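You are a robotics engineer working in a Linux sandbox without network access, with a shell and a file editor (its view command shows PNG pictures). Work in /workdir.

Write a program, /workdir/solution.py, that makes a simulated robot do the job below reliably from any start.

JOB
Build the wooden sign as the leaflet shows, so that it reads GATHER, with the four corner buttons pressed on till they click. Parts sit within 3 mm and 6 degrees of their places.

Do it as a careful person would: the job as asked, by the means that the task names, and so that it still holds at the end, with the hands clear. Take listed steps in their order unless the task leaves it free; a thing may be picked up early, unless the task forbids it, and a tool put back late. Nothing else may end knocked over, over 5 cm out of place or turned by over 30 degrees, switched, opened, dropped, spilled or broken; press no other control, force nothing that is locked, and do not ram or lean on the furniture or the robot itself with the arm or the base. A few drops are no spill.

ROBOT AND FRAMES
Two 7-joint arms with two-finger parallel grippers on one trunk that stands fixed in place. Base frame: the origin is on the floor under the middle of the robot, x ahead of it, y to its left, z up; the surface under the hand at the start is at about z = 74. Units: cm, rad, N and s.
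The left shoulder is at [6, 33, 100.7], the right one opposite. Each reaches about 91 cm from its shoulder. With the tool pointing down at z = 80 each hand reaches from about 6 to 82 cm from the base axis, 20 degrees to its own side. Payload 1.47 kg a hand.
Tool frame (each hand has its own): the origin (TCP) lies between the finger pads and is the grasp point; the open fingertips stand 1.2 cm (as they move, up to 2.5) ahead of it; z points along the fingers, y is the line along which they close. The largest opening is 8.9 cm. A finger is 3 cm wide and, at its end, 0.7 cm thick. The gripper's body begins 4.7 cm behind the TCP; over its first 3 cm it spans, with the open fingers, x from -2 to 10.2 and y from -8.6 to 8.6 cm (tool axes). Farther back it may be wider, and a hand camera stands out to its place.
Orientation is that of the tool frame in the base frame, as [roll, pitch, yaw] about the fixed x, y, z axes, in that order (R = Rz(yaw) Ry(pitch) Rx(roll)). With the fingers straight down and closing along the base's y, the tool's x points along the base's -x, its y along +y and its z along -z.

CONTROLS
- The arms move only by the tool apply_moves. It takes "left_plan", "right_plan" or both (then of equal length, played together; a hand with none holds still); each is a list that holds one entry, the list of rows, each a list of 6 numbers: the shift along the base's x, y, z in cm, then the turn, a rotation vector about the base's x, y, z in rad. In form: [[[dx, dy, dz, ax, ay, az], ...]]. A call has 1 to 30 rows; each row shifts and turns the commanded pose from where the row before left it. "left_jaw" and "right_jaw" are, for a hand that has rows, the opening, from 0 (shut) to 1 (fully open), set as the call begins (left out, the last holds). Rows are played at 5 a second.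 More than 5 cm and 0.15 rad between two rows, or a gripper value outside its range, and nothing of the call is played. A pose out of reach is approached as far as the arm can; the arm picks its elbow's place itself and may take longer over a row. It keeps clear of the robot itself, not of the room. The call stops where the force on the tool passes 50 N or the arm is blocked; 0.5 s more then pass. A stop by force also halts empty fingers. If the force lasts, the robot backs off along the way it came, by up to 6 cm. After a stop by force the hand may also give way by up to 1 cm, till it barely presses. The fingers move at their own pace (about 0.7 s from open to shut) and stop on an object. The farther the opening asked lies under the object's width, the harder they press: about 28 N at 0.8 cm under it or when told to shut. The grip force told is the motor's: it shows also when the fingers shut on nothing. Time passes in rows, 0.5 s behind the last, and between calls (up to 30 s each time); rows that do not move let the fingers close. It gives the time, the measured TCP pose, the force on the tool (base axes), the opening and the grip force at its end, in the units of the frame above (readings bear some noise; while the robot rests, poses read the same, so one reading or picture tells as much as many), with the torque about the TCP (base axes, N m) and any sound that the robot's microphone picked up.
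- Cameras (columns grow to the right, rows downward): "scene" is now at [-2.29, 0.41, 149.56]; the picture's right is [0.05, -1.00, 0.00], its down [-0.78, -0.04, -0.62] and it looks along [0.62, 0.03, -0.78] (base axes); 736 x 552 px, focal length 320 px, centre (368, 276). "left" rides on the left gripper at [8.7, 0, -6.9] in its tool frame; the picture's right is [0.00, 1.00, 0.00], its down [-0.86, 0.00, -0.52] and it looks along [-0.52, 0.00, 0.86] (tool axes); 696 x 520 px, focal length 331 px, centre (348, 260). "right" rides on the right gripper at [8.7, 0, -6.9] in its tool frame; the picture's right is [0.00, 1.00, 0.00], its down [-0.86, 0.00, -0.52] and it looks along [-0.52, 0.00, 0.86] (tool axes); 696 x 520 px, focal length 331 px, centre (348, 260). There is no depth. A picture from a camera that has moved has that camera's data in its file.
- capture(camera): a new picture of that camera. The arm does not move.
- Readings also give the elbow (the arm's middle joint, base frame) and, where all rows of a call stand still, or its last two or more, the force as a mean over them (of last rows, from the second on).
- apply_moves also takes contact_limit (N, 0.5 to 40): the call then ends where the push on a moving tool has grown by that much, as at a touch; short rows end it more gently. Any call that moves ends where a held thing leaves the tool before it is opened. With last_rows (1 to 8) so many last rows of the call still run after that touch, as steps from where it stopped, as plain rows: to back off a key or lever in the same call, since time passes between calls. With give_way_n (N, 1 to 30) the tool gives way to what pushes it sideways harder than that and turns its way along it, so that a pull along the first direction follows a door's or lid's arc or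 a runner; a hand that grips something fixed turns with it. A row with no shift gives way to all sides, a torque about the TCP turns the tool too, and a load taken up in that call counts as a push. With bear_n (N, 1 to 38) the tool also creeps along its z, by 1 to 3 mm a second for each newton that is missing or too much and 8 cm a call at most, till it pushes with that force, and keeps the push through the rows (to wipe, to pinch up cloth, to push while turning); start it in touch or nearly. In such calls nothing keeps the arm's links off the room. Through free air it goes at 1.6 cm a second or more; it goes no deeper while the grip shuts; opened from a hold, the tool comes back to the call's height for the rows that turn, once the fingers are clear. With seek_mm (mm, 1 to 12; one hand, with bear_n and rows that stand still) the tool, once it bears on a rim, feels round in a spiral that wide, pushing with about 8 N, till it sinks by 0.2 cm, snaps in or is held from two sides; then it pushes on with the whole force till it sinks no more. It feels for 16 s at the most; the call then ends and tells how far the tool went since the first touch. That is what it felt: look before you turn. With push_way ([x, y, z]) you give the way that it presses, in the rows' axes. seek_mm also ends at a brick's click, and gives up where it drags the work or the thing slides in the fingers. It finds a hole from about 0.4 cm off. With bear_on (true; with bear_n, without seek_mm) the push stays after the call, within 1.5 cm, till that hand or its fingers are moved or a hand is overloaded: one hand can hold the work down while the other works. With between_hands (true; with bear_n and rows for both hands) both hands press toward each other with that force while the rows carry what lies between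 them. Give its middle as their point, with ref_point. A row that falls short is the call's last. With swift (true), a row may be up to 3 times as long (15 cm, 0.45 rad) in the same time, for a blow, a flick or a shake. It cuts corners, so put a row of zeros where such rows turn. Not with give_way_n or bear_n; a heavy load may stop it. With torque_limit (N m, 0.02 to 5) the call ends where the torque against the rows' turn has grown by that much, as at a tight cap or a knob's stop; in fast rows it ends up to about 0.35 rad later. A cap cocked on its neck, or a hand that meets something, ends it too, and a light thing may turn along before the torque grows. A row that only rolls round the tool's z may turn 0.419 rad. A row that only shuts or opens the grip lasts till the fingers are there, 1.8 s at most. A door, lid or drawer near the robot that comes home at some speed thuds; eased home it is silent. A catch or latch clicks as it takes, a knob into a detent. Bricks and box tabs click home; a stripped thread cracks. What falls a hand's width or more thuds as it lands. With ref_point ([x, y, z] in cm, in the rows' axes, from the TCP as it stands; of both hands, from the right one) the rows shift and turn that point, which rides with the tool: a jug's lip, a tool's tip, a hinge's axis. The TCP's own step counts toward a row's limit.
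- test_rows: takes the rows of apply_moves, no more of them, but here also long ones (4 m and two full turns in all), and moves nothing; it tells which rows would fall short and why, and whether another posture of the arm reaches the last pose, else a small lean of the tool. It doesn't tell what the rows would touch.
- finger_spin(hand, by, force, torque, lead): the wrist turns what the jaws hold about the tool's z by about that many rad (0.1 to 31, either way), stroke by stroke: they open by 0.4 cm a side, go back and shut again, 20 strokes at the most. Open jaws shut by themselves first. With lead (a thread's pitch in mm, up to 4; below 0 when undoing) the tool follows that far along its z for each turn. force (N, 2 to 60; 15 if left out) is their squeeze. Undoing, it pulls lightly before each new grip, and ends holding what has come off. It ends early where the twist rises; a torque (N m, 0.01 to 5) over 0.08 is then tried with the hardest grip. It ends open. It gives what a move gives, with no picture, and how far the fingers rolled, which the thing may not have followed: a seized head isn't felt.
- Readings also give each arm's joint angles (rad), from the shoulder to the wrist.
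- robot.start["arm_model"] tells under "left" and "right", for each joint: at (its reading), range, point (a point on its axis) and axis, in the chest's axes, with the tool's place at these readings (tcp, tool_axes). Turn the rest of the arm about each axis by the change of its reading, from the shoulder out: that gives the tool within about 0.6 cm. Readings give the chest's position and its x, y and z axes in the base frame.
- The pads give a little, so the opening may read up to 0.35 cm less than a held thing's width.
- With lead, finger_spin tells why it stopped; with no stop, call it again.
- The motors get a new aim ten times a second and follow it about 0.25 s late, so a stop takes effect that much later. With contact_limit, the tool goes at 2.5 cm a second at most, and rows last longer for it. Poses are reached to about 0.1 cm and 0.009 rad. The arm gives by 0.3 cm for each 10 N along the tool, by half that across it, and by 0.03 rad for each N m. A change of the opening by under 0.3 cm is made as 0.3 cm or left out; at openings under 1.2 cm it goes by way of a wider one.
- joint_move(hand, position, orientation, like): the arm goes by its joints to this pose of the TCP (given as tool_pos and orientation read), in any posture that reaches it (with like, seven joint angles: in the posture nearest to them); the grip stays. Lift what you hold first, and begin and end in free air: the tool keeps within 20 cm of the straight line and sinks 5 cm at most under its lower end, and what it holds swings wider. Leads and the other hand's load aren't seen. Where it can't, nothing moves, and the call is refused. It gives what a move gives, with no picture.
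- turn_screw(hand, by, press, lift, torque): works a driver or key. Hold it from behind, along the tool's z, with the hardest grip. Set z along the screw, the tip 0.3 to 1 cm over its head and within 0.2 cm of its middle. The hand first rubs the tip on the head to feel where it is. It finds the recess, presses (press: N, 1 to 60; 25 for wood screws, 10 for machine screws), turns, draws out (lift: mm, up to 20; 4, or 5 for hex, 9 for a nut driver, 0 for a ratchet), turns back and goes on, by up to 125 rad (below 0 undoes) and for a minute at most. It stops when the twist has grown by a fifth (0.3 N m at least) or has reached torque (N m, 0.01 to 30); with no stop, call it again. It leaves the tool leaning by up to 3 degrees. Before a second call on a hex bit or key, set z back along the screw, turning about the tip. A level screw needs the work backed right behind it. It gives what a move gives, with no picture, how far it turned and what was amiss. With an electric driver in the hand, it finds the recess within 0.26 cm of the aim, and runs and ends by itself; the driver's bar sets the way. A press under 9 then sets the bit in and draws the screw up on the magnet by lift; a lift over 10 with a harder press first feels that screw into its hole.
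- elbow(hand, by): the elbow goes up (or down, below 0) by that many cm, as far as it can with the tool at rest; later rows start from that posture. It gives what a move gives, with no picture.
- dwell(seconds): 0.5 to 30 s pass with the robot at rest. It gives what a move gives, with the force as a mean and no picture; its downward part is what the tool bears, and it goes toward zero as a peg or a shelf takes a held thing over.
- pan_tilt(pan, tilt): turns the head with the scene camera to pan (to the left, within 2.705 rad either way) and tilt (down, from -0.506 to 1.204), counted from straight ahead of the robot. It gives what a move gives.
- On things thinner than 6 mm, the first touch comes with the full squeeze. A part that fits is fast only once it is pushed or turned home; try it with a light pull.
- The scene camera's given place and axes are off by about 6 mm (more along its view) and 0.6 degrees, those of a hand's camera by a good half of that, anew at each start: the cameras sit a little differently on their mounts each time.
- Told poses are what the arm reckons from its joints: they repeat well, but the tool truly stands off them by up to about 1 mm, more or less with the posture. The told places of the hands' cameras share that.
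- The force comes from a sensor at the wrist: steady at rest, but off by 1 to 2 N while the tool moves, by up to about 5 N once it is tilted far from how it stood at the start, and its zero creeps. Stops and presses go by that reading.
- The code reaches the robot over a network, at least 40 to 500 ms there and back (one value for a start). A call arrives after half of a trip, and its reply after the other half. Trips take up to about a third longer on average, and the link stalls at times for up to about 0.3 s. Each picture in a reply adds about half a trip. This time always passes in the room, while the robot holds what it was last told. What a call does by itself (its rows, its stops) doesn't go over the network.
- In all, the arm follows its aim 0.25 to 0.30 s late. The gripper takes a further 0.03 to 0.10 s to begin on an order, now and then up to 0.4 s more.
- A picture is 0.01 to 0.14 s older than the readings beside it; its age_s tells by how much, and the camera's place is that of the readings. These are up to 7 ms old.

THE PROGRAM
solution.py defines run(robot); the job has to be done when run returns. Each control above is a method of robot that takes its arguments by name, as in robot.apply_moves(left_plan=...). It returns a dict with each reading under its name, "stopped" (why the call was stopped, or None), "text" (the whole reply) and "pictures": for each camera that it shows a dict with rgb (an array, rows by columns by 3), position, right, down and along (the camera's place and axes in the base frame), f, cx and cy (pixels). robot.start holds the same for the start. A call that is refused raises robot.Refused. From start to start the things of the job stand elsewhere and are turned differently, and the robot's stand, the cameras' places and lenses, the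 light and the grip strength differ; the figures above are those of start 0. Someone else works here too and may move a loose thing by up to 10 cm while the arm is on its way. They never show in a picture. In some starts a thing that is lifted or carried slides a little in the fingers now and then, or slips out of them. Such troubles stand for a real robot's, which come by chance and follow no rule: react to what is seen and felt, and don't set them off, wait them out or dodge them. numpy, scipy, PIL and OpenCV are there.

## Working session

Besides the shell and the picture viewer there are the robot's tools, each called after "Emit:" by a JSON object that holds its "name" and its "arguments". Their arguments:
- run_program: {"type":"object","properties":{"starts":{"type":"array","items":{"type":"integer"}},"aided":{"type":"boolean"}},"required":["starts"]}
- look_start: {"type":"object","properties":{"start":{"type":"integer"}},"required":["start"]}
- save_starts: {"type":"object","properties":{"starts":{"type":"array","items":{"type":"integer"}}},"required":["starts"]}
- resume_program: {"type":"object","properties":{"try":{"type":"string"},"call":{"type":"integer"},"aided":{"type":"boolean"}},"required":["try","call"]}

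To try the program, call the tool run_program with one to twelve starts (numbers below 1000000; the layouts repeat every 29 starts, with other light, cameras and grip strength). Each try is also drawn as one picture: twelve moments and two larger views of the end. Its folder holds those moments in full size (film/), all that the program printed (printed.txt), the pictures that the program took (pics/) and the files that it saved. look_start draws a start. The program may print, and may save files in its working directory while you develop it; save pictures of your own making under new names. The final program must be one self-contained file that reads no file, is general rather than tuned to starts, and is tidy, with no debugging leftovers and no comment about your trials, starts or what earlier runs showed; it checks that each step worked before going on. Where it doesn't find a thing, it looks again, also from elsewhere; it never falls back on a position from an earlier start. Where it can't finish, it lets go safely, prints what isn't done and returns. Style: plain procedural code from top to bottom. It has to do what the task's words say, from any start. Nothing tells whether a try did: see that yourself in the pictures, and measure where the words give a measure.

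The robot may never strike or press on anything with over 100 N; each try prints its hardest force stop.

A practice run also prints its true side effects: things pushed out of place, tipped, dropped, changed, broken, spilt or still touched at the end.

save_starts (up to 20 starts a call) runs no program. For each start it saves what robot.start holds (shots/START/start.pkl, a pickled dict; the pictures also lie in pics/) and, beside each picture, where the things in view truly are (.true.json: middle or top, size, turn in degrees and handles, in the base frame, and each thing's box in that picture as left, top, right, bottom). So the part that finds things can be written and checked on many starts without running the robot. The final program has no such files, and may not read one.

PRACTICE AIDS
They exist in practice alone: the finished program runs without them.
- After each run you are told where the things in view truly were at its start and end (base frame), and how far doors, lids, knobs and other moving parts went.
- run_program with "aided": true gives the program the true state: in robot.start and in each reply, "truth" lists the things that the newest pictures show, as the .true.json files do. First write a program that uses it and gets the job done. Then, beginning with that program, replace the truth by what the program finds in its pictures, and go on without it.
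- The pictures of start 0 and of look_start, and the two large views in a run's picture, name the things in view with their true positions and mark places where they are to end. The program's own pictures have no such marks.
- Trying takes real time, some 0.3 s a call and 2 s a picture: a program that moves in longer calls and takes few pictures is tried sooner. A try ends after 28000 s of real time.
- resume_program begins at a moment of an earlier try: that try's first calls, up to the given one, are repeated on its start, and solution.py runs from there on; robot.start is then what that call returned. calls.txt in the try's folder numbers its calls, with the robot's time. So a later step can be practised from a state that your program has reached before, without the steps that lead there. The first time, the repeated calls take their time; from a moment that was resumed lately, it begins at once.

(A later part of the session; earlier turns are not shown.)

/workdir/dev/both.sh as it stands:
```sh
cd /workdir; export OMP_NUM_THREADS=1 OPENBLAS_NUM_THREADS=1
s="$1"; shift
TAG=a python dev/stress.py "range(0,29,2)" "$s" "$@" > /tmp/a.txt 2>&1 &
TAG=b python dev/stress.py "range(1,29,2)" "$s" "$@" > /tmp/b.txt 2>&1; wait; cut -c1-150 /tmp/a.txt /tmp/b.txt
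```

```bash
cd /workdir; cat src/6_plan.py
```

```text
# ---------------------------------------------------------------- planning grips and places

CARRY = 6.2    # height of a carried part's underside over the table


def make_slots():
    """The leaflet's steps: a kind of part, its place on the backer, and the heights over that
    place at which it meets a pin or a neighbour's edge on its way down."""
    slots = [('white slat', flat(0, 0, 0.85), [0.9]),
             ('teal slat', flat(0, 5, 0.85, np.pi), [3.55, 1]), ('teal slat', flat(0, -5, 0.85), [3.55, 1])]
    slots += [('long rail', flat(0, y, 1.85), [2.55]) for y in (6.5, -6.5)]
    slots += [('short rail', flat(x, 0, 1.85, np.pi / 2), [1.75, 0.8]) for x in (-15, 15)]
    slots += [('button', flat(x, y, 3.45), [0.95]) for x, y in POSTS]
    slots += [(letter, flat(x, 0, 1.85), [0.72]) for letter, x in zip('GATHER', LETTER_PLACES)]
    return [dict(kind=kind, place=place, ledges=ledges) for kind, place, ledges in slots]


def ways_round(kind):
    """The turns of a part that leave it fitting its place."""
    if kind == 'button':
        return np.linspace(0, 2 * np.pi, 16, endpoint=False)
    return [0, np.pi] if 'rail' in kind else [0]


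def grip_pose(kind, offset, heading, tilt):
    """The tool in the part's frame, with the fingertips just clear of the part's underside."""
    tip = fingertip(2 * SHAPES[kind]['half'][1])
    ahead = 1.5 * (np.cos(tilt) - 1 + min(tilt / 0.8, 1)) - tip * np.sin(tilt)
    height = (0.4 if 'slat' in kind else 0.5) + 1.5 * np.sin(tilt) + tip * np.cos(tilt)
    return flat(offset, 0, 0, heading) @ pointing((ahead, 0, height), 0, tilt)


def hand_points(opening):
    """Points all over the gripper and its camera."""
    clouds = []
    for low, high in [*hand_boxes(opening), box(3.3, 2.2, -11, -5.5, 7.2)]:
        counts = np.clip((high - np.array(low)) / 0.25 + 1, 2, (10, 4, 3)).astype(int)
        clouds.append(lattice(*[np.linspace(*ends) for ends in zip(low, high, counts)]))
    return np.vstack(clouds)


def gap(points, but):
    """The least room between these points, coming straight down, and the parts other than `but`."""
    least = 9.0
    points = points[points[:, 2] < pose(now['table'])[2, 3] + 6]
    for part in in_state('loose', 'placed'):
        if part is not but and len(points):
            local, boxes = apply(inv(pose(part)), points)[:, None], SHAPES[part['kind']]['boxes']
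            beside = np.maximum(boxes[:, 0] - local, local - boxes[:, 1])[..., :2].max(2)
            least = min(least, np.maximum(beside, 3 * (local[..., 2] - boxes[:, 1, 2])).min())
    return least


def body_points(kind, step=1.2):
    half = SHAPES[kind]['half'] * (0.8 if kind == 'button' else 1)
    return lattice(*[np.linspace(-h, h, int(2 * h / step) + 2) for h in half], [0])


def overhang(points):
    """How far these points reach over things that stand on the table or beyond its back and sides."""
    beyond = points[points[:, 0] > 48]
    return at_cells(distance_to(now['off limits'] == 0), beyond).max(initial=0)


def grip_choices(kind):
    """Rows of how far along the part, which way round, how far tilted and how far askew the fingers may take it."""
    if is_long(kind):
        return lattice(np.arange(-10, 10.1), (0, np.pi), (0, 0.3), [0])
    tilts = (0, 0.25, 0.5, 0.7, 0.9, 1.05)
    if kind == 'short rail':
        return lattice((-4, -2, 0, 2, 4), (0, np.pi), tilts, np.arange(-4, 5) * np.pi / 12)
    rows = lattice((-0.8, 0, 0.8), (0, np.pi), tilts, np.arange(-6, 6) * np.pi / 12)
    return rows[(rows[:, 0] == 0) | (rows[:, 2] == 0)]


def grips(part):
    """The ways in which a hand can take the part as it lies, the best first. A grip is askew
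    if the closing fingers have to swing the part round; such a one only serves to fetch it."""
    kind, T, found = part['kind'], pose(part), []
    half = SHAPES[kind]['half']
    for offset, heading, tilt, skew in grip_choices(kind):
        pivot = flat(offset if kind == 'short rail' else 0, 0)
        held, hold = pivot @ flat(0, 0, 0, skew) @ inv(pivot), grip_pose(kind, offset, heading, tilt)
        askew, width = bool(skew) and kind != 'button', 2 * half[1]
        cost = 2 * tilt + abs(offset) / half[0] * 1.3 + part['failures'] * np.random.rand() / 2
        if askew and kind in OUTLINES:
            width, cost = 2 * half @ (abs(np.sin(skew)), np.cos(skew)), cost + 2 + abs(np.sin(2 * skew))
        elif askew:
            width, cost = width / np.cos(skew) + 2.3 * abs(np.tan(skew)), cost + 2 + abs(skew)
        for hand in HANDS:
            effort = max(strain(hand, T @ held @ hold), strain(hand, raised(T @ held @ hold, CARRY)))
            if effort < np.inf:
                found.append(dict(part=part, hand=hand, held=held, hold=hold, askew=askew, width=width,
                                  cost=cost + effort))
    return sorted(found, key=lambda grip: grip['cost'])


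def crowding(grip):
    """The cost of the neighbours being close to the fingers; sets how wide these open."""
    if 'crowding' not in grip:
        part = grip['part']
        held = pose(part) @ grip['held']
        points = apply(held @ grip['hold'], hand_points(min(grip['width'] + 0.6, WIDEST)))
        room = gap(points, part)
        grip['opening'] = min(grip['width'] + 0.6 + np.clip(room, 0, 0.6), WIDEST)
        grip['crowding'] = 5 * max(0, 0.5 - room) + 0.3 * overhang(points) if room > 0 else np.inf
        if grip['askew']:
            swung = apply(held, body_points(part['kind']))
            grip['crowding'] += 3 * max(0, 0.4 - gap(swung, part)) + 3 * overhang(swung)
    return grip['crowding']


def letting_go(grip, seat):
    """How far over its seat the part must be let go for the opening fingers to clear the sign."""
    points = apply(seat @ grip['hold'], hand_points(grip['width'] + 0.7))
    return next((drop for drop in (0, 0.3, 0.7, 1.0, 1.4) if gap(points + drop * UP, grip['part']) > 0.12), np.inf)


def plan_fitting(slot):
    """The best grip, with `seat` and `drop`, that takes a loose part straight to the slot."""
    backer, options = parts[0], []
    for part in in_state('loose'):
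        if part['kind'] == slot['kind']:
            for grip in grips(part):
                for way in ways_round(slot['kind']):
                    place = slot['place'] @ flat(0, 0, 0, way)
                    effort = strain(grip['hand'], pose(backer) @ place @ grip['hold'])
                    if effort < np.inf and not grip['askew']:
                        options.append((grip['cost'] + effort, grip, place))
    best, least = None, 12
    for cost, grip, place in sorted(options, key=lambda option: option[0]):
        if cost < least and cost + crowding(grip) < least:
            drop = letting_go(grip, pose(backer) @ place)
            if cost + crowding(grip) + 2 * drop < least:
                best, least = dict(grip, place=place, drop=drop), cost + crowding(grip) + 2 * drop
    return best


def free_spots(part, hands, heed_short=True):
    """Costs and poses of places with room for the part and the fingers, in easy reach of one of the hands."""
    kind = part['kind']
    others = [other for other in in_state('loose', 'astray') if heed_short or is_long(other['kind'])]
    room = distance_to(covered(others, part) | now['off limits'] | now['keep clear'])
    spots = lattice(np.arange(38, 76, 1.0), np.arange(-70, 78, 1.0), np.arange(0, np.pi, np.pi / 24))
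    far = np.min([norm(spots[:, :2] - shoulder(hand)[:2], axis=1) for hand in hands], 0)
    spots, far = (values[(far < 69) & (at_cells(room, spots) > 1.5)] for values in (spots, far))
    fingers = lattice((-1.5, 0, 1.5), np.array([-1, 1]) * (SHAPES[kind]['half'][1] + 0.9), [0])
    least = np.full(len(spots), 2.5)
    for x, y, _ in np.vstack([body_points(kind), fingers]):
        cos, sin = np.cos(spots[:, 2]), np.sin(spots[:, 2])
        least = np.minimum(least, at_cells(room, spots[:, :2] + np.c_[x * cos - y * sin, x * sin + y * cos]))
    costs = 2 * (2.5 - least) + 0.03 * norm(spots[:, :2] - pose(part)[:2, 3], axis=1) + 0.1 * np.maximum(far - 62, 0)
    spots, costs = spots[least > 1], (costs + 0.3 * np.random.rand(len(costs)))[least > 1]
    ranks = np.unique(np.int32(np.linspace(0, 1, 400, endpoint=False) ** 3 * len(costs)))
    picks = np.argsort(costs)[ranks[ranks < len(costs)]]
    return [(costs[i], on_table(*spots[i, :2], spots[i, 2] + way)) for i in picks for way in (0, np.pi)]


def plan_parking(part, hands):
    """The best grip, with `spot`, that takes the part to where one of these hands can take it up again."""
    spots = free_spots(part, hands)
    best, least = None, 15
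    for grip in grips(part):
        for cost, spot in spots:
            if grip['cost'] + cost >= least or grip['cost'] + cost + crowding(grip) >= least:
                break
            cost += grip['cost'] + crowding(grip) + strain(grip['hand'], spot @ grip['hold'])
            cost += 0.1 * abs(wrap(angle_of(spot) - angle_of(pose(part))))
            if cost < least:
                best, least = dict(grip, spot=spot), cost
    return best


def reserve_place(part):
    """Reserves for a long part the place from which the fewest short ones have to go, and gives these."""
    def lying_in(spot):
        near = SHAPES[part['kind']]['half'] + 2.3
        return [other for other in in_state('loose') if not is_long(other['kind'])
                and (abs(apply(inv(spot) @ pose(other), body_points(other['kind']))[:, :2]) < near).all(1).any()]

    spots = [spot for _, spot in free_spots(part, HANDS, False)]
    if not spots:
        return []
    spot = min(spots, key=lambda spot: len(lying_in(spot)))
    now['keep clear'] |= distance_to(covered([dict(part, home=spot, parent=None)])) < 1.6
    return lying_in(spot)


def plan_nudge(part):
    """A hand, a pose for its shut fingertips on the part's top, and a shift into the open or toward the robot."""
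    form, options = SHAPES[part['kind']], []
    body, middle = apply(pose(part), body_points(part['kind'])), pose(part) @ form['middle']
    top = raised(middle, 1 / max(abs(middle[2, :3]) / form['size']))
    for offset, heading, tilt in lattice(np.arange(-2, 3) * (form['half'][0] // 4),
                                         np.arange(16) * np.pi / 8, (0, 0.4, 0.8, 1.1)):
        lowest = (-1.5 * (tilt > 0), 0, fingertip(0))
        at = pointing(apply(top, (offset, 0, 0)), heading, tilt) @ inv(frame(lowest))
        for hand in HANDS:
            if strain(hand, at) < np.inf and gap(apply(at, hand_points(0)), part) > 0.05:
                options.append((strain(hand, at) + tilt + abs(offset) / 4, hand, at))
    if not options:
        return None
    _, hand, at = min(options, key=lambda option: option[0])

    def merit(shift):
        room = min(gap(body + shift, part), 2) + 5 * min(gap(body + shift / 4, part), 0) - overhang(body + shift)
        far = norm((at[:3, 3] + shift - shoulder(hand))[:2])
        return room - 0.4 * max(far - 66, 0) - strain(hand, frame(shift) @ at)

    shifts = [3.5 * np.array([np.cos(angle), np.sin(angle), 0]) for angle in np.arange(24) * np.pi / 12]
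    return hand, at, max(shifts, key=merit)


def stray_grips(part):
    """The ways in which a hand can take a part that lies on its side, on its face or on other things."""
    kind, form, found = part['kind'], SHAPES[part['kind']], []
    middle, spins = pose(part) @ form['middle'], [0]
    if kind == 'button':
        spins = np.arange(4) * np.pi / 8 if abs(middle[2, 2]) > 0.95 else [np.arctan2(middle[2, 1], middle[2, 0])]
    offsets = (-0.7, 0, 0.7) if is_small(kind) else np.arange(-4, 5) * form['half'][0] / 6.5
    tilts = (-0.6, -0.3, 0, 0.3, 0.6, 0.9, 1.05) if is_small(kind) else (-0.3, 0, 0.3)
    for lying in [middle @ flat(0, 0, 0, spin) @ Q for spin in spins for Q in QUARTER_TURNS]:
        half = form['size'] @ abs(np.rint(inv(middle) @ lying)[:3, :3]) if kind != 'button' else form['size']
        if lying[2, 2] < 0.65 or half[1] > 3:
            continue
        for offset, tilt, shallow in lattice(offsets, tilts, (0, 0.3)):
            lift = max(0.6 * np.cos(tilt) + 1.5 * abs(np.sin(tilt)) + 0.35 - half[2], 0) + shallow
            at = lying @ pointing((offset, 0, lift), 0, tilt) @ flat(0, 0, 0.6 - fingertip(2 * half[1]))
            hand = min(HANDS, key=lambda hand: strain(hand, at) + 0.01 * (hand != nearer_hand(at)))
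            if strain(hand, at) < np.inf:
                points = apply(at, hand_points(2 * half[1] + 0.8))
                room = min(gap(points, part), 3 * (points[:, 2].min() - pose(now['table'])[2, 3]))
                cost = strain(hand, at) + 0.3 * abs(tilt) + abs(offset) / half[0] + 2 * shallow + 3 * max(0.5 - room, 0)
                if room > 0:
                    found.append(dict(part=part, hand=hand, at=at, lying=lying, face=(inv(lying) @ middle)[:3, 2],
                                      tilt=tilt, width=2 * half[1], opening=2 * half[1] + 0.8 + min(room, 1),
                                      cost=cost + part['failures'] * np.random.rand() / 4))
    return found


def needs_both_hands(grip):
    """Whether the grip takes a slat or rail that lies on its side or face; one hand cannot roll that over."""
    return not is_small(grip['part']['kind']) and grip['face'][2] < 0.5


def plan_righting(part):
    """The grip, with `goal` for the tool, that sets a fallen part down in the open as nearly face up
    as it can, or just level if that needs both hands."""
    form, options = SHAPES[part['kind']], []
    angles = lattice(np.arange(-7, 8) * 0.15, np.arange(-4, 8) * 0.15)
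    leans = np.array([frame(turn=(side, 0, 0)) @ pointing((0, 0, 0), 0, tilt) for side, tilt in angles])
    for grip in stray_grips(part):
        turned_parts = leans @ inv(grip['at']) @ pose(part)
        underside = (turned_parts[:, 2, :3] @ form['edges'][:, :3].T).min(1) + turned_parts[:, 2, 3]
        floor = np.minimum((leans[:, 2, :3] @ hand_points(grip['width'] + 0.8).T).min(1) - 0.1, underside)
        middles = (turned_parts @ form['middle'])[:, :3, 3]
        upward, costs = UP, abs(angles) @ (0.4, 0.2) + (0.3 if is_small(part['kind']) else 1.2) * (underside - floor)
        if needs_both_hands(grip):
            upward = (inv(pose(part)) @ grip['lying'])[:3, 2]
            costs += 5 + 4 * abs(grip['tilt']) + SIDE[grip['hand']] * grip['face'][1]
        costs += 3 * np.arccos((turned_parts[:, 2, :3] @ upward).clip(-1, 1))
        costs[(underside - floor > 1.5) | (middles[:, 2] - floor > 3.2)] = np.inf
        i = costs.argmin()
        options.append((grip['cost'] + costs[i], grip, flat(*-middles[i, :2], -floor[i]) @ leans[i]))
    best, least = None, 30
    spots, edge_room = {hand: free_spots(part, [hand]) for hand in HANDS}, distance_to(now['off limits'])
    for cost, grip, hold in sorted(options, key=lambda option: option[0])[:30]:
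        for spot_cost, spot in spots[grip['hand']]:
            goal = spot @ hold
            total = cost + spot_cost / 2 + strain(grip['hand'], goal) + strain(grip['hand'], raised(goal, 8))
            if total < least:
                total += 0.2 * max(10 - at_cells(edge_room, spot[:3, 3]), 0)
                total += 0.5 * norm(turn_of(goal @ inv(grip['at'])))
            if total < least:
                points = apply(goal, hand_points(grip['width'] + 0.8))
                if gap(points, part) > 0.5 and overhang(points) == 0:
                    best, least = dict(grip, goal=goal), total
    return best


def swept(start, end):
    """The cells over which the backer slides from one spot to another."""
    grid = np.zeros(CELLS.shape[:2], np.uint8)
    for s in np.linspace(0, 1, 12):
        paint(grid, footprint('backer', start + s * (end - start)))
    return grid


def in_the_way(site, room=1.8):
    start = spot_of(pose(parts[0]))
    path, end = distance_to(swept(start, site)), distance_to(swept(site, site))
    beside = distance_to(swept(start, start))
    blocking = []
    for part in in_state('loose'):
        if part is not parts[0]:
            points = apply(pose(part), body_points(part['kind']))
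            margin = min(1.0, at_cells(beside, points).min() - 0.3)
            if at_cells(path, points).min() <= max(margin, 0) or at_cells(end, points).min() < room:
                blocking.append(part)
    return blocking


def reserve_way(site):
    """Keeps parked parts off the site and off the backer's way to it."""
    path, end = swept(spot_of(pose(parts[0])), site), swept(site, site)
    now['keep clear'] = np.uint8((distance_to(path) < 0.5) | (distance_to(end) < 1.2))


def parking_hands(part):
    return HANDS if is_long(part['kind']) else [nearer_hand(pose(part))]


def left_over(site):
    """Clears the way to the site in thought; tells how many parts find no place."""
    reserve_way(site)
    noted = [(part, pose(part)) for part in in_the_way(site)]
    for part, _ in noted:
        for _, spot in free_spots(part, parking_hands(part))[:1]:
            lay(part, spot)
    count = len(in_the_way(site))
    for part, T in noted:
        lay(part, T)
    return count


def choose_site(slots):
    """A spot for the backer at which the hands reach every slot, with little to clear away first."""
    start, edge_room = spot_of(pose(parts[0])), distance_to(now['off limits'])
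    handy, options = [], []
    for slot in slots:
        on_left = [pose(part)[1, 3] > 0 for part in in_state('loose') if part['kind'] == slot['kind']]
        handy.append(HANDS if slot['kind'] == 'long rail' or not on_left else ['left' if any(on_left) else 'right'])
    for site in lattice(np.arange(46, 68, 1.0), np.arange(-14, 19, 2.0), np.radians([-100, -90, -80])):
        T = on_table(*site)
        if at_cells(edge_room, apply(T, body_points('backer', 4))).min() < 1.5:
            continue
        places = [(T @ slot['place'])[:2, 3] for slot in slots]
        far = [{hand: norm(place - shoulder(hand)[:2]) for hand in HANDS} for place in places]
        if max(min(each.values()) for each in far) < 69:
            excess = np.array([min(each[hand] for hand in hands) - 68.5 for each, hands in zip(far, handy)])
            cost = np.clip(excess / 5, 0, 1).sum() + 0.01 * norm(site[:2] - start[:2]) + abs(site[2] + np.pi / 2)
            options.append((cost, site))
    best, least = None, np.inf
    for cost, site in sorted(options, key=lambda option: option[0]):
        if cost >= least:
            break
        for part in in_the_way(site):
            cost += 1.5 if 'slat' in part['kind'] else 1 if is_long(part['kind']) else 0.6
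        if cost < least:
            cost += 3 * left_over(site)
        if cost < least:
            best, least = site, cost
    return best
```

```bash
cd /workdir; cat src/7_work.py
```

```text
# ---------------------------------------------------------------- taking, carrying and putting down

def close_on(hand, part, hold, opening):
    """Looks at the part from afar and from close by, and shuts the fingers on it.
    Gives the tool's pose then, or None if the part or the way down to it was not as expected."""
    travel(hand, within_reach(hand, raised(pose(part) @ hold, 13)), WIDEST)
    if home_in([look(hand)], part, False) < 0.4:
        return None
    over = SHAPES[part['kind']]['boxes'][:, 1, 2].max() + 0.4
    if not travel(hand, raised(pose(part) @ hold, over), opening, 2.5):
        return None
    view = look(hand)
    fit([view], [part], [part], (6, 3, 1.5))
    lay(part, pose(part))
    if agreement([view], part, not is_long(part['kind'])) < 0.4:
        return None
    skew = frame((tool(hand) - pose(view))[:3, 3])
    travel(hand, skew @ raised(pose(part) @ hold, over))
    if not rise(hand, (skew @ pose(part) @ hold - tool(hand))[2, 3], 0.3, contact_limit=TOUCH):
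        return None
    set_jaw(hand, 0)
    return inv(skew) @ tool(hand)


def holding(grip):
    return reading(grip['hand'], 'grip_width') > 0.6 and 'left the tool' not in (now['reading']['stopped'] or '')


def pick_up(grip):
    hand, part = grip['hand'], grip['part']
    at = close_on(hand, part, grip['held'] @ grip['hold'], grip['opening'])
    if at is None:
        return False
    squarely = abs(reading(hand, 'grip_width') - 2 * SHAPES[part['kind']]['half'][1]) < 0.3
    if not (holding(grip) and (squarely or grip['askew'])):
        set_jaw(hand, grip['opening'])
        return False
    x, _, z = (inv(at) @ pose(part) @ grip['held'] @ grip['hold'])[:3, 3]
    rehang(part, node(at, ARM, hand=hand), frame((x, 0, z)) @ inv(grip['hold']), GRIPPED)
    part['state'] = 'held'
    return rise(hand, CARRY) and holding(grip)


def carry(grip, end):
    """Carries the part till the tool is at `end`, turning it only near the robot's middle."""
    hand, start = grip['hand'], tool(grip['hand'])
    far = 56 + 15 * np.arccos(-start[2, 2].clip(-1, 1))
    wide = 25 if is_long(grip['part']['kind']) else 45
    for T, sideways in ((start, 99), (start, wide), (end, wide), (end, 99)):
        stop = T.copy()
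        stop[:2, 3] = min(T[0, 3], far), np.clip(T[1, 3], -sideways, sideways)
        if norm(stop - tool(hand)) > 1 or norm(turn_of(stop @ inv(tool(hand)))) > 0.1:
            travel(hand, stop, pace=3.5)
        if not holding(grip):
            return False
    return travel(hand, end, pace=3.5) and holding(grip)


def carry_over(grip, goal):
    """Brings the part over `goal`, at the height for carrying."""
    return carry(grip, raised(goal, pose(now['table'])[2, 3] + CARRY - goal[2, 3]) @ inv(grip['part']['home']))


def let_go(grip):
    set_jaw(grip['hand'], reading(grip['hand'], 'grip_width') + 0.8)


def put_down(grip, spot):
    """Sets the held part on the table; tells whether it lies there."""
    hand, part = grip['hand'], grip['part']
    if not carry_over(grip, spot):
        return False
    if rise(hand, 0.6 - CARRY, 0.4, contact_limit=TOUCH):
        rise(hand, -0.7, 0.1, contact_limit=TOUCH / 2)
    height = (tool(hand) @ part['home'] - spot)[2, 3]
    if height > 0.8:
        rise(hand, CARRY - height)
        return False
    let_go(grip)
    lay(part, spot)
    rise(hand, 12, 3)
    set_jaw(hand, WIDEST)
    return home_in([look(hand)], part, grip['askew']) > 0.5


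# ---------------------------------------------------------------- fitting a part to the sign

def seat_of(grip):
    """Where the part is to sit; the letters go by the white slat's pegs."""
    if grip['part']['kind'] in OUTLINES:
        return pose(parts[1]) @ inv(parts[1]['home']) @ grip['place']
    return pose(parts[0]) @ grip['place']


def watch(grip):
    """Sets the free hand's camera over its end of a long part's place."""
    hand = OTHER[grip['hand']]
    side = np.array([0, SIDE[hand], 0])
    target = max(apply(seat_of(grip), [(-14, 0, 2), (14, 0, 2)]), key=lambda point: point @ side)
    eye = target + 16 * side + (8, 0, 23)
    along = (target - eye) / norm(target - eye)
    right = np.cross((-1, 0, 0), along)
    C = frame(eye)
    C[:3, :3] = np.c_[right / norm(right), np.cross(along, right / norm(right)), along]
    travel(hand, C @ inv(MOUNT))


def study(grip):
    """Fits the part and the sign to new pictures; tells whether both are borne out."""
    part, backer = grip['part'], parts[0]
    views = [look(grip['hand'])] + ([look(OTHER[grip['hand']])] if is_long(part['kind']) else [])
    things = [other for other in members(backer) if other is not part] + [part]
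    fit(views, things, things + views, (6, 4, 2.5, 1.5, 1.5))
    lay(backer, pose(backer))
    return agreement(views, part) > 0.4 and agreement(views, backer) > 0.4


def correction(hand, part, goal):
    """The row, in whole steps of the arm, that brings the held part nearest to `goal`."""
    start, T = Rotation.from_matrix(tool(hand)[:3, :3]), pose(part)
    wanted = turn_of(goal @ inv(T)) * (1, 1, part['kind'] != 'button')
    steps = wrap((Rotation.from_rotvec(wanted) * start).as_euler('xyz') - start.as_euler('xyz')) / TURN_STEP
    steps = np.rint(steps) * (abs(steps) > 0.6)
    turn = Rotation.from_euler('xyz', start.as_euler('xyz') + steps * TURN_STEP) * start.inv()
    tcp = pose(part['parent'])[:3, 3]
    steps = (goal[:3, 3] - tcp - turn.apply(T[:3, 3] - tcp)) / STEP
    return np.r_[np.rint(steps) * (abs(steps) > 0.55) * STEP, turn.as_rotvec()]


def line_up(grip, height):
    """Brings the part, as last studied, to `height` over its seat, and looks and corrects till it is there."""
    hand, part = grip['hand'], grip['part']
    for _ in range(4):
        row = correction(hand, part, raised(seat_of(grip), height))
        if norm(row) < 1e-6:
            break
        play(hand, small_steps(row))
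        if not holding(grip) or not study(grip):
            return False
    return True


def height_of(grip):
    return (pose(grip['part']) - seat_of(grip))[2, 3]


def sink(grip, ledges):
    """Lowers the lined-up part, wiggling it past each ledge; tells whether it went all the way."""
    hand, part = grip['hand'], grip['part']
    circle = STEP * np.array([(1, 0), (1, 1), (0, 1), (-1, 1), (-1, 0), (-1, -1), (0, -1), (1, -1)])
    floor = 0.3 if part['kind'] == 'button' else grip['drop']
    path, start = [np.zeros(3)], height_of(grip)
    for step in range(1, int((start - floor) / STEP) + 2):
        if any(-0.45 < start - step * STEP - ledge < 0.1 for ledge in ledges):
            path += [np.r_[circle[(len(path) + k) % 8], -step * STEP] for k in range(4)]
        else:
            path.append(np.array([0, 0, -step * STEP]))
    path.append(path[-1] * UP)
    play(hand, [np.r_[step, 0, 0, 0] for step in np.diff(path, axis=0)], contact_limit=12)
    return holding(grip) and study(grip) and misfit(part, raised(seat_of(grip), floor)) < 0.3


def press(grip, along, force):
    """Pushes the fitted part down with the shut fingertips, this far from its middle."""
    hand, kind = grip['hand'], grip['part']['kind']
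    hold = grip_pose(kind, along, 0 if grip['hold'][0, 0] > 0 else np.pi, 0)
    hold[2, 3] = SHAPES[kind]['height'] + fingertip(0)
    goal = seat_of(grip) @ hold
    if travel(hand, raised(goal, 5), 0):
        travel(hand, raised(goal, 0.8), pace=0.4, contact_limit=force / 2)
        rise(hand, (goal - tool(hand))[2, 3] - 0.03 * force - 0.2, 0.1, contact_limit=force)
        travel(hand, raised(goal, 7), pace=1)
    set_jaw(hand, WIDEST)


def note_placed(grip, slack=SEATED):
    rehang(grip['part'], parts[0], grip['place'], slack)
    grip['part']['state'] = 'placed'


def sits_well(grip):
    """Looks whether the part that was let go sits in its place. The dark gap beside a teal slat
    makes it look wider, and so higher, than it is."""
    note_placed(grip, (0.05, 0.05, 0.4, 0.05, 0.05, 0.02))
    seen = study(grip) and misfit(grip['part'], seat_of(grip)) < (0.7 if grip['part']['kind'] == 'teal slat' else 0.35)
    note_placed(grip)
    if not seen:
        grip['part']['state'] = 'lost'
    return seen


def see_home(grip):
    """With the hand over the part that was let go: presses it home if need be; tells whether it sits well."""
    kind = grip['part']['kind']
    if kind == 'button':
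        for force in (25, 38):
            if now['clicks'] == grip['clicks']:
                press(grip, 0, force)
        grip['part']['clicked'] = now['clicks'] > grip['clicks']
    if sits_well(grip):
        return True
    for along in (-10, 10, 0) if is_long(kind) else (0,):
        press(grip, along, 8)
    return sits_well(grip)


def put_on(grip, slot):
    """Takes the held part to its slot and fits it; tells whether it sits there."""
    hand, kind = grip['hand'], slot['kind']
    if not carry_over(grip, seat_of(grip)):
        return False
    if is_long(kind):
        watch(grip)
    over = max(slot['ledges'][0] + 0.4, 1.9 if kind in OUTLINES else 0)
    for _ in range(4):
        if not study(grip) or not line_up(grip, over + 0.8) or not line_up(grip, over):
            return False
        if sink(grip, slot['ledges']):
            break
        if not holding(grip):
            return False
        rise(hand, over + 0.8 - height_of(grip), 0.3)
    else:
        return False
    if kind == 'button':
        rise(hand, -1.1, 0.1, contact_limit=30)
    let_go(grip)
    rise(hand, 7, 1)
    set_jaw(hand, WIDEST)
    return see_home(grip)


# ---------------------------------------------------------------- setting things right

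def free_hand(grip):
    """Sets down what the hand still holds; a part that has left it is noted as lost below it."""
    hand, part = grip['hand'], grip['part']
    for _ in range(3):
        if part['state'] == 'held' and holding(grip):
            rise(hand, max(pose(now['table'])[2, 3] + CARRY - (tool(hand) @ part['home'])[2, 3], 0), 0.3)
            spots = [spot for _, spot in free_spots(part, [hand]) if strain(hand, spot @ inv(part['home'])) < 1]
            if spots:
                put_down(grip, spots[0])
    if part['state'] == 'held':
        if holding(grip):
            rise(hand, -CARRY, 0.3, contact_limit=TOUCH)
            let_go(grip)
        lay(part, tool(hand) @ part['home'])
        part['state'] = 'lost'


def turn_over(grip):
    """Leans the hand over by a quarter turn and passes its part to the other one, which takes it from above
    or, if it lay face down, from the opposite side, and sets it down. Tells whether that hand got it."""
    hand, taker, part = grip['hand'], OTHER[grip['hand']], grip['part']
    form, hold = SHAPES[part['kind']], inv(grip['lying']) @ grip['at']
    meeting, quarter = raised(on_table(52, 0), 17), frame(turn=(SIDE[hand] * np.pi / 2, 0, 0))
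    along = apply(hold, (0, 0, fingertip(grip['width'])))[0]
    second = dict(part=part, hand=taker, askew=False, width=2 * form['half'][1],
                  hold=grip_pose(part['kind'], along - np.copysign(5.5, along), 0, 0))
    take = (meeting @ quarter if grip['face'][2] < -0.5 else meeting) @ inv(form['middle']) @ second['hold']
    aside = {each: pointing(meeting[:3, 3] + (0, 16 * SIDE[each], 9), 0) for each in HANDS}
    if (carry(grip, meeting @ hold) and glide(hand, meeting @ inv(quarter) @ hold)
            and travel(taker, aside[taker], second['width'] + 1.5) and glide(taker, take @ flat(0, 0, -7))
            and glide(taker, take, contact_limit=TOUCH)):
        set_jaw(taker, 0)
    taken = abs(reading(taker, 'grip_width') - second['width']) < 0.3
    keeper, leaver = (taker, hand) if taken else (hand, taker)
    set_jaw(leaver, second['width'] + 1.5)
    if norm(row_to(leaver, meeting)[:3]) < 25:
        glide(leaver, tool(leaver) @ flat(0, 0, -8))
        glide(leaver, aside[leaver])
    rest(leaver)
    glide(keeper, pointing(meeting[:3, 3], 0))
    if taken:
        rehang(part, node(tool(taker), ARM, hand=taker), inv(second['hold']), GRIPPED)
        part['state'] = 'held'
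        free_hand(second)
    return taken


def set_right(part):
    """Takes up a part that is astray and sets it down again, turned toward face up."""
    grip = plan_righting(part)
    part['failures'] += 1
    if grip is None:
        nudge(part)
        return
    hand, before = grip['hand'], frame(2.5 * grip['lying'][:3, 2]) @ grip['at']
    if (travel(hand, raised(before, 8), grip['opening']) and travel(hand, before, pace=1.5, contact_limit=TOUCH)
            and travel(hand, grip['at'], pace=0.3, contact_limit=TOUCH)):
        set_jaw(hand, 0)
        held = inv(tool(hand)) @ pose(part)
        lifted = holding(grip) and rise(hand, 8, 0.8)
        if not (lifted and needs_both_hands(grip) and turn_over(grip)):
            if holding(grip):
                carry(grip, raised(grip['goal'], 8))
            if holding(grip):
                rise(hand, (grip['goal'] - tool(hand))[2, 3], 0.4, contact_limit=TOUCH)
            rehang(part, None, tool(hand) @ held, ANYHOW)
            set_jaw(hand, grip['opening'])
            travel(hand, tool(hand) @ flat(0, 0, -4), pace=0.7, contact_limit=TOUCH)
    for each in HANDS:
        rest(each)
    part['state'] = 'lost'
    if not examine(part, pose(part)[:2, 3]):
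        take_stock(part)


def nudge(part):
    """Slides a part that no grip can take a little way, with the shut fingertips on its top."""
    plan = plan_nudge(part)
    if plan is not None:
        hand, at, shift = plan
        if travel(hand, raised(at, 8), 0) and travel(hand, raised(at, 0.6), pace=1, contact_limit=TOUCH):
            rise(hand, -0.8, 0.1, contact_limit=TOUCH)
            travel(hand, frame(shift) @ tool(hand), pace=0.3, contact_limit=2 * TOUCH)
            rehang(part, None, frame((*(tool(hand) - at)[:2, 3], 0)) @ pose(part), ANYHOW)
        rest(hand)
    part['state'] = 'lost'
    take_stock(part)


def on_its_pins(grip):
    """Whether a part that was examined lies straight over its seat."""
    part, seat = grip['part'], seat_of(grip)
    seats = [raised(seat, height_of(grip)) @ flat(0, 0, 0, way) for way in ways_round(part['kind'])]
    return part['state'] == 'astray' and pose(part)[2, 2] > 0.95 and min(misfit(part, T) for T in seats) < 0.3


def tidy_up(grip):
    """After a mishap: frees the hand, looks the table over again, and sees home a part that fell on its pins."""
    hand, part = grip['hand'], grip['part']
    part['failures'] += 1
    free_hand(grip)
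    for each in HANDS:
        rest(each)
    take_stock(part)
    if 'place' in grip and on_its_pins(grip):
        if is_long(part['kind']):
            watch(grip)
        travel(hand, raised(seat_of(grip) @ grip['hold'], 7), WIDEST)
        if not see_home(grip):
            take_stock(part)
        if on_its_pins(grip) and height_of(grip) < 0.2:
            note_placed(grip)


def park(part, hands):
    """Moves a loose part to a free place, if possible in reach of one of these hands, or else makes room round it."""
    grip = plan_parking(part, hands) or plan_parking(part, HANDS)
    if grip is None:
        nudge(part)
    elif pick_up(grip) and put_down(grip, grip['spot']):
        rest(grip['hand'])
    else:
        tidy_up(grip)


# ---------------------------------------------------------------- bringing the backer within reach

def draw_backer(site):
    """Slides the backer to the site, pinching a corner post and the peg beside it."""
    backer, options = parts[0], []
    for x, y, heading in lattice((-15, 15), (-3.3, 3.3), (0, np.pi)):
        hold = pointing((x, y, 1.05 + fingertip(7.2)), heading)
        room = gap(apply(pose(backer) @ hold, hand_points(7.9)), backer)
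        for hand in HANDS:
            effort = strain(hand, pose(backer) @ hold) + strain(hand, on_table(*site) @ hold)
            options.append((effort + 5 * max(0, 0.4 - room) + 0.1 * y, hand, hold))
    cost, hand, hold = min(options, key=lambda option: option[0])
    at = close_on(hand, backer, hold, 8.1) if cost < np.inf else None
    if at is not None:
        if abs(reading(hand, 'grip_width') - 7.1) < 0.4:
            goal = on_table(*site) @ inv(pose(backer)) @ tool(hand)
            travel(hand, raised(goal, (tool(hand) - goal)[2, 3]), pace=0.5, contact_limit=15)
            lay(backer, tool(hand) @ inv(at) @ pose(backer))
        set_jaw(hand, 8.1)
    rest(hand)


def make_room():
    """Takes one step toward a backer that lies at its site with nothing in the way; tells whether one was needed."""
    start = spot_of(pose(parts[0]))
    arrived = len(members(parts[0])) > 1 or norm((start - now['site']) * (1, 1, 15)) < 1.5
    site = start if arrived else now['site']
    reserve_way(site)
    blocking = in_the_way(site, 0.8 if arrived else 1.8)
    placeless = [part for part in blocking if is_long(part['kind']) and plan_parking(part, HANDS) is None]
    if placeless:
        blocking = reserve_place(placeless[0]) or blocking
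    if blocking:
        part = min(blocking, key=lambda part: (plan_parking(part, HANDS) is None, -SHAPES[part['kind']]['half'][0]))
        park(part, parking_hands(part))
    elif not arrived:
        draw_backer(site)
        take_stock()
    return bool(blocking) or not arrived


# ---------------------------------------------------------------- the job

def attempt(slot, loose):
    """Tries to put one of these parts in the slot, or else to bring one to where that can be done."""
    grip = plan_fitting(slot)
    if grip is None:
        park(min(loose, key=lambda part: part['failures']), [nearer_hand(pose(parts[0]) @ slot['place'])])
        return
    grip['clicks'] = now['clicks']
    if not (pick_up(grip) and put_on(grip, slot)):
        tidy_up(grip)
    if grip['part']['state'] == 'placed':
        slot['part'] = grip['part']
        rest(grip['hand'])
        if is_long(slot['kind']):
            rest(OTHER[grip['hand']])


def is_filled(slot):
    return 'part' in slot and slot['part']['state'] == 'placed'


def fill(slot):
    """Works till a part sits in this slot, first setting right whatever hinders that; tells whether one does."""
    searches = 0
    for _ in range(40):
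        if is_filled(slot):
            break
        loose = [part for part in in_state('loose') if part['kind'] == slot['kind']]
        if in_state('astray'):
            set_right(min(in_state('astray'), key=lambda part: part['failures']))
        elif not loose or parts[0]['state'] != 'loose':
            searches += 1
            if searches > 2:
                break
            find_parts(tour(OVERVIEW + ALL_ROUND + CLOSER))
        elif not make_room():
            attempt(slot, loose)
    return is_filled(slot)


def inspect_sign():
    """Looks the sign over from both sides; a part that is not seen in its place no longer counts as placed."""
    x, y, _ = spot_of(pose(parts[0]))
    views = []
    for hand in HANDS:
        views += [look_from(hand, x + ahead, y * SIDE[hand] + 9, 24, 0, tilt) for ahead, tilt in ((-4, 0.54), (8, 0.1))]
        rest(hand)
    things = members(parts[0])
    fit(views, things, things + views, (6, 4, 2.5, 1.5, 1.5))
    missing = [part for part in things[1:] if agreement(views, part, is_small(part['kind'])) < 0.4]
    for part in missing:
        part['state'] = 'lost'


def prepare(slots):
    """Finds the parts and a site for the backer, starting over if any of them is missing, as when
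    a thing was moved between two pictures. Tells whether there is a site."""
    for more in ([], CLOSER, CLOSER):
        survey(['backer'] + [slot['kind'] for slot in slots], OVERVIEW + ALL_ROUND + more)
        now['site'] = choose_site(slots) if parts[0]['state'] == 'loose' else None
        if now['site'] is not None and not in_state('lost'):
            break
    return now['site'] is not None


def build(slots):
    """Fills the slots in their order and inspects the sign; letters that have come off are put on again."""
    for _ in range(3):
        if not all(fill(slot) for slot in slots):
            break
        inspect_sign()
        missing = {part['kind'] for part in in_state('lost')}
        if not missing or not missing.issubset(OUTLINES):
            break


def withdraw(hand):
    """Lowers whatever the hand still holds till it touches, lets go and goes to rest."""
    width = reading(hand, 'grip_width')
    if width > 0.6 and reading(hand, 'finger_force') > 10:
        rise(hand, pose(now['table'])[2, 3] + 2.5 - tool(hand)[2, 3], 0.4, contact_limit=TOUCH)
        set_jaw(hand, width + 0.8)
    rest(hand)


def run(robot):
    now.clear()
    now.update(robot=robot, reading=robot.start, wall=55, clicks=0)
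    now['table'] = node(flat(0, 0, 74), (1e-4, 1e-4, 1, 0.001, 0.001, 1e-6))
    slots = make_slots()
    try:
        for hand in HANDS:
            rest(hand)
        if prepare(slots):
            build(slots)
        else:
            print('Found no backer, or no place for it that both hands reach.')
    except robot.Refused as refusal:
        print('The robot refused a call:', refusal)
    for hand in HANDS:
        withdraw(hand)
    undone = [slot['kind'] for slot in slots if not is_filled(slot)]
    undone += ['the click of a button' for part in in_state('placed') if part.get('clicked') is False]
    print('Not done: ' + ', '.join(undone) if undone else 'The sign is built and reads GATHER.')
```

```bash
cd /workdir; cat dev/stress.py; cat dev/sim.py
```

```text
# clearing only, on reshuffled layouts:  python dev/stress.py LAYOUTS SEEDS
import sys; A=sys.argv; sys.argv=['x']; __name__='x'
exec(open('dev/sim.py').read())
def shuffle(rng):
    small=[p for p in parts if not is_long(p['kind'])]
    for p in small: p['state']='lost'
    yb=pose(parts[0])[1,3]; y0=CELLS[now['top']>0][:,1].min()
    for p in small:
        others=distance_to(covered(in_state('loose'),p)|now['off limits'])
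        for _ in range(2000):
            T=on_table(rng.uniform(42,86),rng.uniform(y0+7,yb-16 if rng.rand()<.97 else yb+10),rng.uniform(0,6.28))
            if at_cells(others,apply(T,body_points(p['kind']))).min()>1.8: break
        lay(p,T)
ims=[];bad=n=moves=0
for l in eval(A[1]):
    for seed in eval(A[2]):
        a,b=pickle.load(open(f'dev/surveys/{l}.pkl','rb'));now.clear();now.update(a,clicks=0);parts[:]=b;LOG.clear()
        now['keep clear']=now['off limits'];np.random.seed(seed);rng=np.random.RandomState(seed+1000*l)
        if seed: shuffle(rng)
        t=time.process_time();slots=make_slots()
        now['site']=choose_site(slots) if choose_site.__code__.co_argcount else choose_site()
        if seed%2: mover(rng)
        try:
            ok=now['site'] is not None and any(not make_room() for _ in range(25))
            if ok and 'full' in A: ok=all(fill(s) for s in slots)
        except Stuck: ok=False
        n+=1;bad+=not ok;moves+=len(LOG)
        if not ok or 'all' in A or any('NUDGE' in x for x in LOG):
            print(l,seed,'ok' if ok else 'STUCK',now['site'],' '.join(LOG).replace('NUDGE','N'),'%.0fs'%(time.process_time()-t),flush=True)
        if not ok: ims.append(picture([('backer',now['site'],(0,0,255))] if now['site'] is not None else []))
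print('stuck',bad,'of',n,'moves %.1f'%(moves/n))
if ims: cv2.imwrite('/tmp/stuck%s.png'%os.environ.get('TAG',''),np.vstack(ims[:4]))
# the planning loop without the robot:  python dev/sim.py LAYOUTS SEEDS [move] [pic]
exec(open('dev/off.py').read())
LOG=[]
def picture(extra=[]):
    im=np.full(CELLS.shape[:2]+(3,),255,np.uint8);im[now['keep clear']>0]=(200,230,255);im[now['off limits']>0]=150
    im=cv2.resize(im,None,fx=1.5,fy=1.5)
    def poly(k,spot,c,w=1): cv2.polylines(im,[np.int32((footprint(k,spot)-CORNER)[:,::-1]/CELL*1.5)],True,c,w)
    for p in parts:
        if p['state']=='loose': poly(p['kind'],spot_of(pose(p)),(0,0,0))
    for k,s,c in extra: poly(k,s,c)
    return im[::-1,::-1][20:-30].copy()
class Stuck(Exception): pass
def pick_up(grip): return True
def put_down(grip,spot): lay(grip['part'],spot); LOG.append('p:'+grip['part']['kind'][:2]); return True
def rest(hand): pass
def take_stock(doubted=None): pass
def put_on(grip,slot): note_placed(grip); return True
def nudge(part):
    plan=plan_nudge(part); LOG.append('NUDGE:'+part['kind'][:2])
    if plan: lay(part,frame(plan[2])@pose(part))
    if sum('NUDGE' in x for x in LOG)>5: raise Stuck
def draw_backer(site):
    backer, options = parts[0], []
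    for x, y, heading in lattice((-15, 15), (-3.3, 3.3), (0, np.pi)):
        hold = pointing((x, y, 1.05 + fingertip(7.2)), heading)
        room = gap(apply(pose(backer) @ hold, hand_points(7.9)), backer)
        for hand in HANDS:
            options.append(strain(hand, pose(backer) @ hold) + strain(hand, on_table(*site) @ hold))
    if min(options)==np.inf: LOG.append('NODRAW'); raise Stuck
    lay(backer,on_table(*site)); LOG.append('draw')
def mover(rng):
    part=parts[0] if rng.rand()<.25 else parts[rng.randint(len(parts))]
    if part['state']!='loose': return
    others=distance_to(covered(in_state('loose'),part)|now['off limits'])
    for _ in range(200):
        a,d=rng.uniform(0,6.28),rng.uniform(4,10); T=flat(d*np.cos(a),d*np.sin(a))@pose(part)
        if at_cells(others,apply(T,body_points(part['kind']))).min()>.5 and T[0,3]<90:
            lay(part,T); LOG.append('moved:'+part['kind'][:2]); return
if os.path.exists('dev/sim_extra.py'): exec(open('dev/sim_extra.py').read())
def one(l,seed,move):
    a,b=pickle.load(open(f'dev/surveys/{l}.pkl','rb'));now.clear();now.update(a,clicks=0);parts[:]=b;LOG.clear()
    now['keep clear']=now['off limits']
    np.random.seed(seed);rng=np.random.RandomState(seed+1000*l);slots=make_slots()
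    for p in in_state('loose'): lay(p,pose(p)@flat(*rng.randn(2)*.05))
    if move and seed%2: mover(rng)
    now['site']=choose_site(slots)
    if move and not seed%2: mover(rng)
    try: ok=now['site'] is not None and all(fill(s) for s in slots)
    except Stuck: ok=False
    return ok
if __name__=='__main__':
    ims=[];bad=n=0
    for l in eval(sys.argv[1]):
        for seed in eval(sys.argv[2]):
            t=time.process_time(); ok=one(l,seed,'move' in sys.argv); n+=1; bad+=not ok
            if not ok or 'all' in sys.argv or any('NUDGE' in x for x in LOG):
                print(l,seed,'ok' if ok else 'STUCK',now['site'],' '.join(LOG),'%.0fs'%(time.process_time()-t),flush=True)
            if not ok: ims.append(picture([('backer',now['site'],(0,0,255))] if now['site'] is not None else []))
    print('stuck',bad,'of',n)
    if ims: cv2.imwrite('/tmp/stuck%s.png'%os.environ.get('TAG',''),np.vstack(ims[:4]))
```

```bash
cd /workdir; cat dev/off.py; timeout 570 sh dev/both.sh "range(0,2)" full all
```

```text
import sys,pickle,glob,json,time,os
sys.path.insert(0,'dev')
from layouts import things
for f in sorted(glob.glob('src/[1-7]_*.py')): exec(compile(open(f).read(),f,'exec'))
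np.set_printoptions(precision=3,suppress=True,linewidth=170)
now['wall']=55
def load(run):
    L=pickle.load(open(f'runs/{run}/log.pkl','rb'))
    now['mounts']={h:node(MOUNT,(.5,.5,.5,.01,.01,.01)) for h in HANDS}
    now['table']=node(flat(0,0,74),(1e-4,1e-4,1,.001,.001,1e-6))
    V=[]
    for l in L:
        v=make_view(l['h'],l['pic'],l['r'][l['h']+'_grip_width']);v['rgb']=l['pic']['rgb'];V.append(v)
    return L,V
def draw(v,ps,s=1.5):
    im=cv2.resize(v['rgb'][...,::-1],None,fx=s,fy=s,interpolation=cv2.INTER_CUBIC)
    for p in ps:
        P,off,w,_=measure(v,p,2)
        for u,o,k in zip(project(v,P),off,w): cv2.circle(im,(int((u[0]*s-.5)*16),int((u[1]*s-.5)*16)),12,(255,0,255) if k>.1 and abs(o)<1 else (255,255,0),-1,cv2.LINE_AA,4)
    return im
RUNS=sorted(os.path.basename(r) for r in glob.glob('runs/01[01]_*'))
NAMES={'sign backer':'backer','white slat':'white slat','teal slat':'teal slat','long frame rail':'long rail','short frame rail':'short rail','gold corner button':'button','red letter':'G','orange letter':'A','yellow letter':'T','green letter':'H','blue letter':'E','purple letter':'R'}
def newparts():
    now["keep clear"]=0
    parts.clear()
    for k in ['backer','white slat']+['teal slat','long rail','short rail']*2+['button']*4+list('GATHER'): parts.append(node(np.eye(4),LYING,kind=k,state="lost",failures=0))
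def check(s):
    out=[]
    T=things(s%29)
    for p in parts:
        if p['state']=='lost': out.append(p['kind']+' LOST');continue
        x=spot_of(pose(p));c=[t for t in T if NAMES[t['name']]==p['kind']]
        t=min(c,key=lambda t:norm(x[:2]-t['centre'][:2]));d=norm(x[:2]-t['centre'][:2])
        a=wrap(x[2]-np.radians(t['yaw'])-(np.pi/2 if p['kind']=='short rail' else 0))
        if p['kind'] in('backer','long rail','short rail'): a=wrap(2*a)/2
        if p['kind']=='button': a=0
        if d>.15 or abs(a)>.03: out.append(f"{p['kind']} {x[:2].round(1)} d{d:.2f} a{np.degrees(a):.0f}")
    return out
0 0 ok [57.     0.    -1.571] p:lo draw p:T 8s
0 1 ok [57.    -6.    -1.571] moved:ba p:lo draw p:A 6s
2 0 ok [59.    -2.    -1.571] p:lo draw 7s
2 1 ok [53.    -6.    -1.571] moved:lo p:lo p:lo draw 11s
4 0 ok [49.     2.    -1.571] p:lo p:lo p:sh p:H p:R draw p:G 11s
4 1 ok [53.    -8.    -1.745] moved:bu p:lo p:sh p:sh p:E draw 9s
6 0 ok [49.     4.    -1.571] p:lo p:lo draw p:sh p:T 11s
6 1 ok [49.     0.    -1.571] moved:bu p:lo p:lo p:A draw 14s
8 0 ok [57.    -2.    -1.571] p:lo p:bu draw p:sh p:T 11s
8 1 ok [57.    -4.    -1.571] moved:R p:lo draw p:A 8s
10 0 ok [55.    -4.    -1.571] p:lo draw 7s
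10 1 ok [55.    -8.    -1.571] moved:wh p:lo draw p:A 6s
12 0 ok [58.     4.    -1.571] p:lo p:sh draw p:E 9s
12 1 ok [55.    -8.    -1.571] moved:ba p:lo p:sh p:sh p:T p:R p:bu draw 11s
14 0 ok [49.     2.    -1.571] p:te p:lo p:lo p:G p:bu draw 16s
14 1 ok [59.    -2.    -1.396] moved:G p:te p:lo p:bu draw p:A p:T 15s
16 0 ok [60.    -2.    -1.571] p:sh draw p:G 8s
16 1 ok [60.    -2.    -1.571] moved:bu p:E draw 6s
18 0 ok [61.    -4.    -1.571] p:bu draw p:sh 7s
18 1 ok [58.    -8.    -1.396] moved:ba p:lo draw p:R 6s
20 0 ok [54.     2.    -1.571] p:lo p:lo draw p:sh 8s
20 1 ok [54.     2.    -1.571] moved:sh p:lo p:lo draw p:G 8s
22 0 ok [49.     6.    -1.571] p:lo p:lo draw 10s
22 1 ok [49.     0.    -1.571] moved:E p:lo p:lo p:A draw 9s
24 0 ok [49.     0.    -1.571] p:lo p:lo p:E draw p:sh 12s
24 1 ok [52.    -4.    -1.571] moved:te p:lo p:lo p:sh p:T draw 9s
26 0 ok [57.    -4.    -1.571] p:lo p:bu draw 9s
26 1 ok [57.    -2.    -1.571] moved:sh p:lo draw 8s
28 0 ok [54.    -2.    -1.571] p:lo p:lo draw p:T 8s
28 1 ok [55.    -8.    -1.571] moved:ba p:lo p:lo p:A draw p:E p:R 8s
stuck 0 of 30 moves 4.5
1 0 ok [49.     0.    -1.571] p:lo p:lo draw 11s
1 1 ok [57.    -2.    -1.571] moved:T p:lo p:bu draw p:T 9s
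3 0 ok [59.    -4.    -1.571] p:lo p:sh p:sh p:E draw 12s
3 1 ok [49.     0.    -1.571] moved:bu p:lo p:lo p:bu draw p:E 10s
5 0 ok [55.    -2.    -1.571] p:lo draw p:R 7s
5 1 ok [55.    -8.    -1.571] moved:bu p:lo p:R draw 6s
7 0 ok [60.    -2.    -1.396] p:lo p:sh p:A draw 9s
7 1 ok [49.     6.    -1.571] moved:T p:lo p:lo draw p:H 12s
9 0 ok [57.     4.    -1.396] p:lo p:lo p:sh p:A draw p:sh 19s
9 1 ok [61.    -2.    -1.571] moved:bu p:lo p:sh p:E p:bu p:bu p:bu draw p:sh 56s
11 0 ok [52.     6.    -1.396] p:lo p:lo p:bu draw 12s
11 1 ok [53.    -8.    -1.745] moved:bu p:lo p:sh draw 9s
13 0 ok [49.     0.    -1.571] p:lo p:lo p:R draw p:sh 12s
13 1 ok [53.    -4.    -1.571] moved:lo p:lo p:G p:bu p:bu draw 10s
15 0 ok [54.     2.    -1.571] p:lo p:lo draw 6s
15 1 ok [54.    -2.    -1.571] moved:ba p:lo p:lo draw p:sh 9s
17 0 ok [58.    -4.    -1.571] p:lo p:sh p:R draw 11s
17 1 ok [57.    -8.    -1.571] moved:lo p:lo p:sh p:sh p:bu p:bu draw p:E 15s
19 0 ok [49.     0.    -1.571] p:lo p:lo p:sh draw 10s
19 1 ok [49.     2.    -1.571] moved:te p:lo p:lo draw p:A 10s
21 0 ok [49.     0.    -1.571] p:lo p:lo draw 10s
21 1 ok [50.    -2.    -1.571] moved:G p:lo p:lo p:G draw 10s
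23 0 ok [56.     0.    -1.571] draw 6s
23 1 ok [59.    -4.    -1.396] moved:ba draw p:G 5s
25 0 ok [58.    -4.    -1.396] p:lo p:T draw 8s
25 1 ok [56.    -4.    -1.571] moved:sh p:lo p:sh p:H draw p:E 11s
27 0 ok [55.    -8.    -1.571] p:lo p:lo p:A p:bu draw p:sh p:sh p:E 9s
27 1 ok [55.    -8.    -1.571] moved:A p:lo p:lo p:sh draw p:sh 7s
stuck 0 of 28 moves 4.8
```

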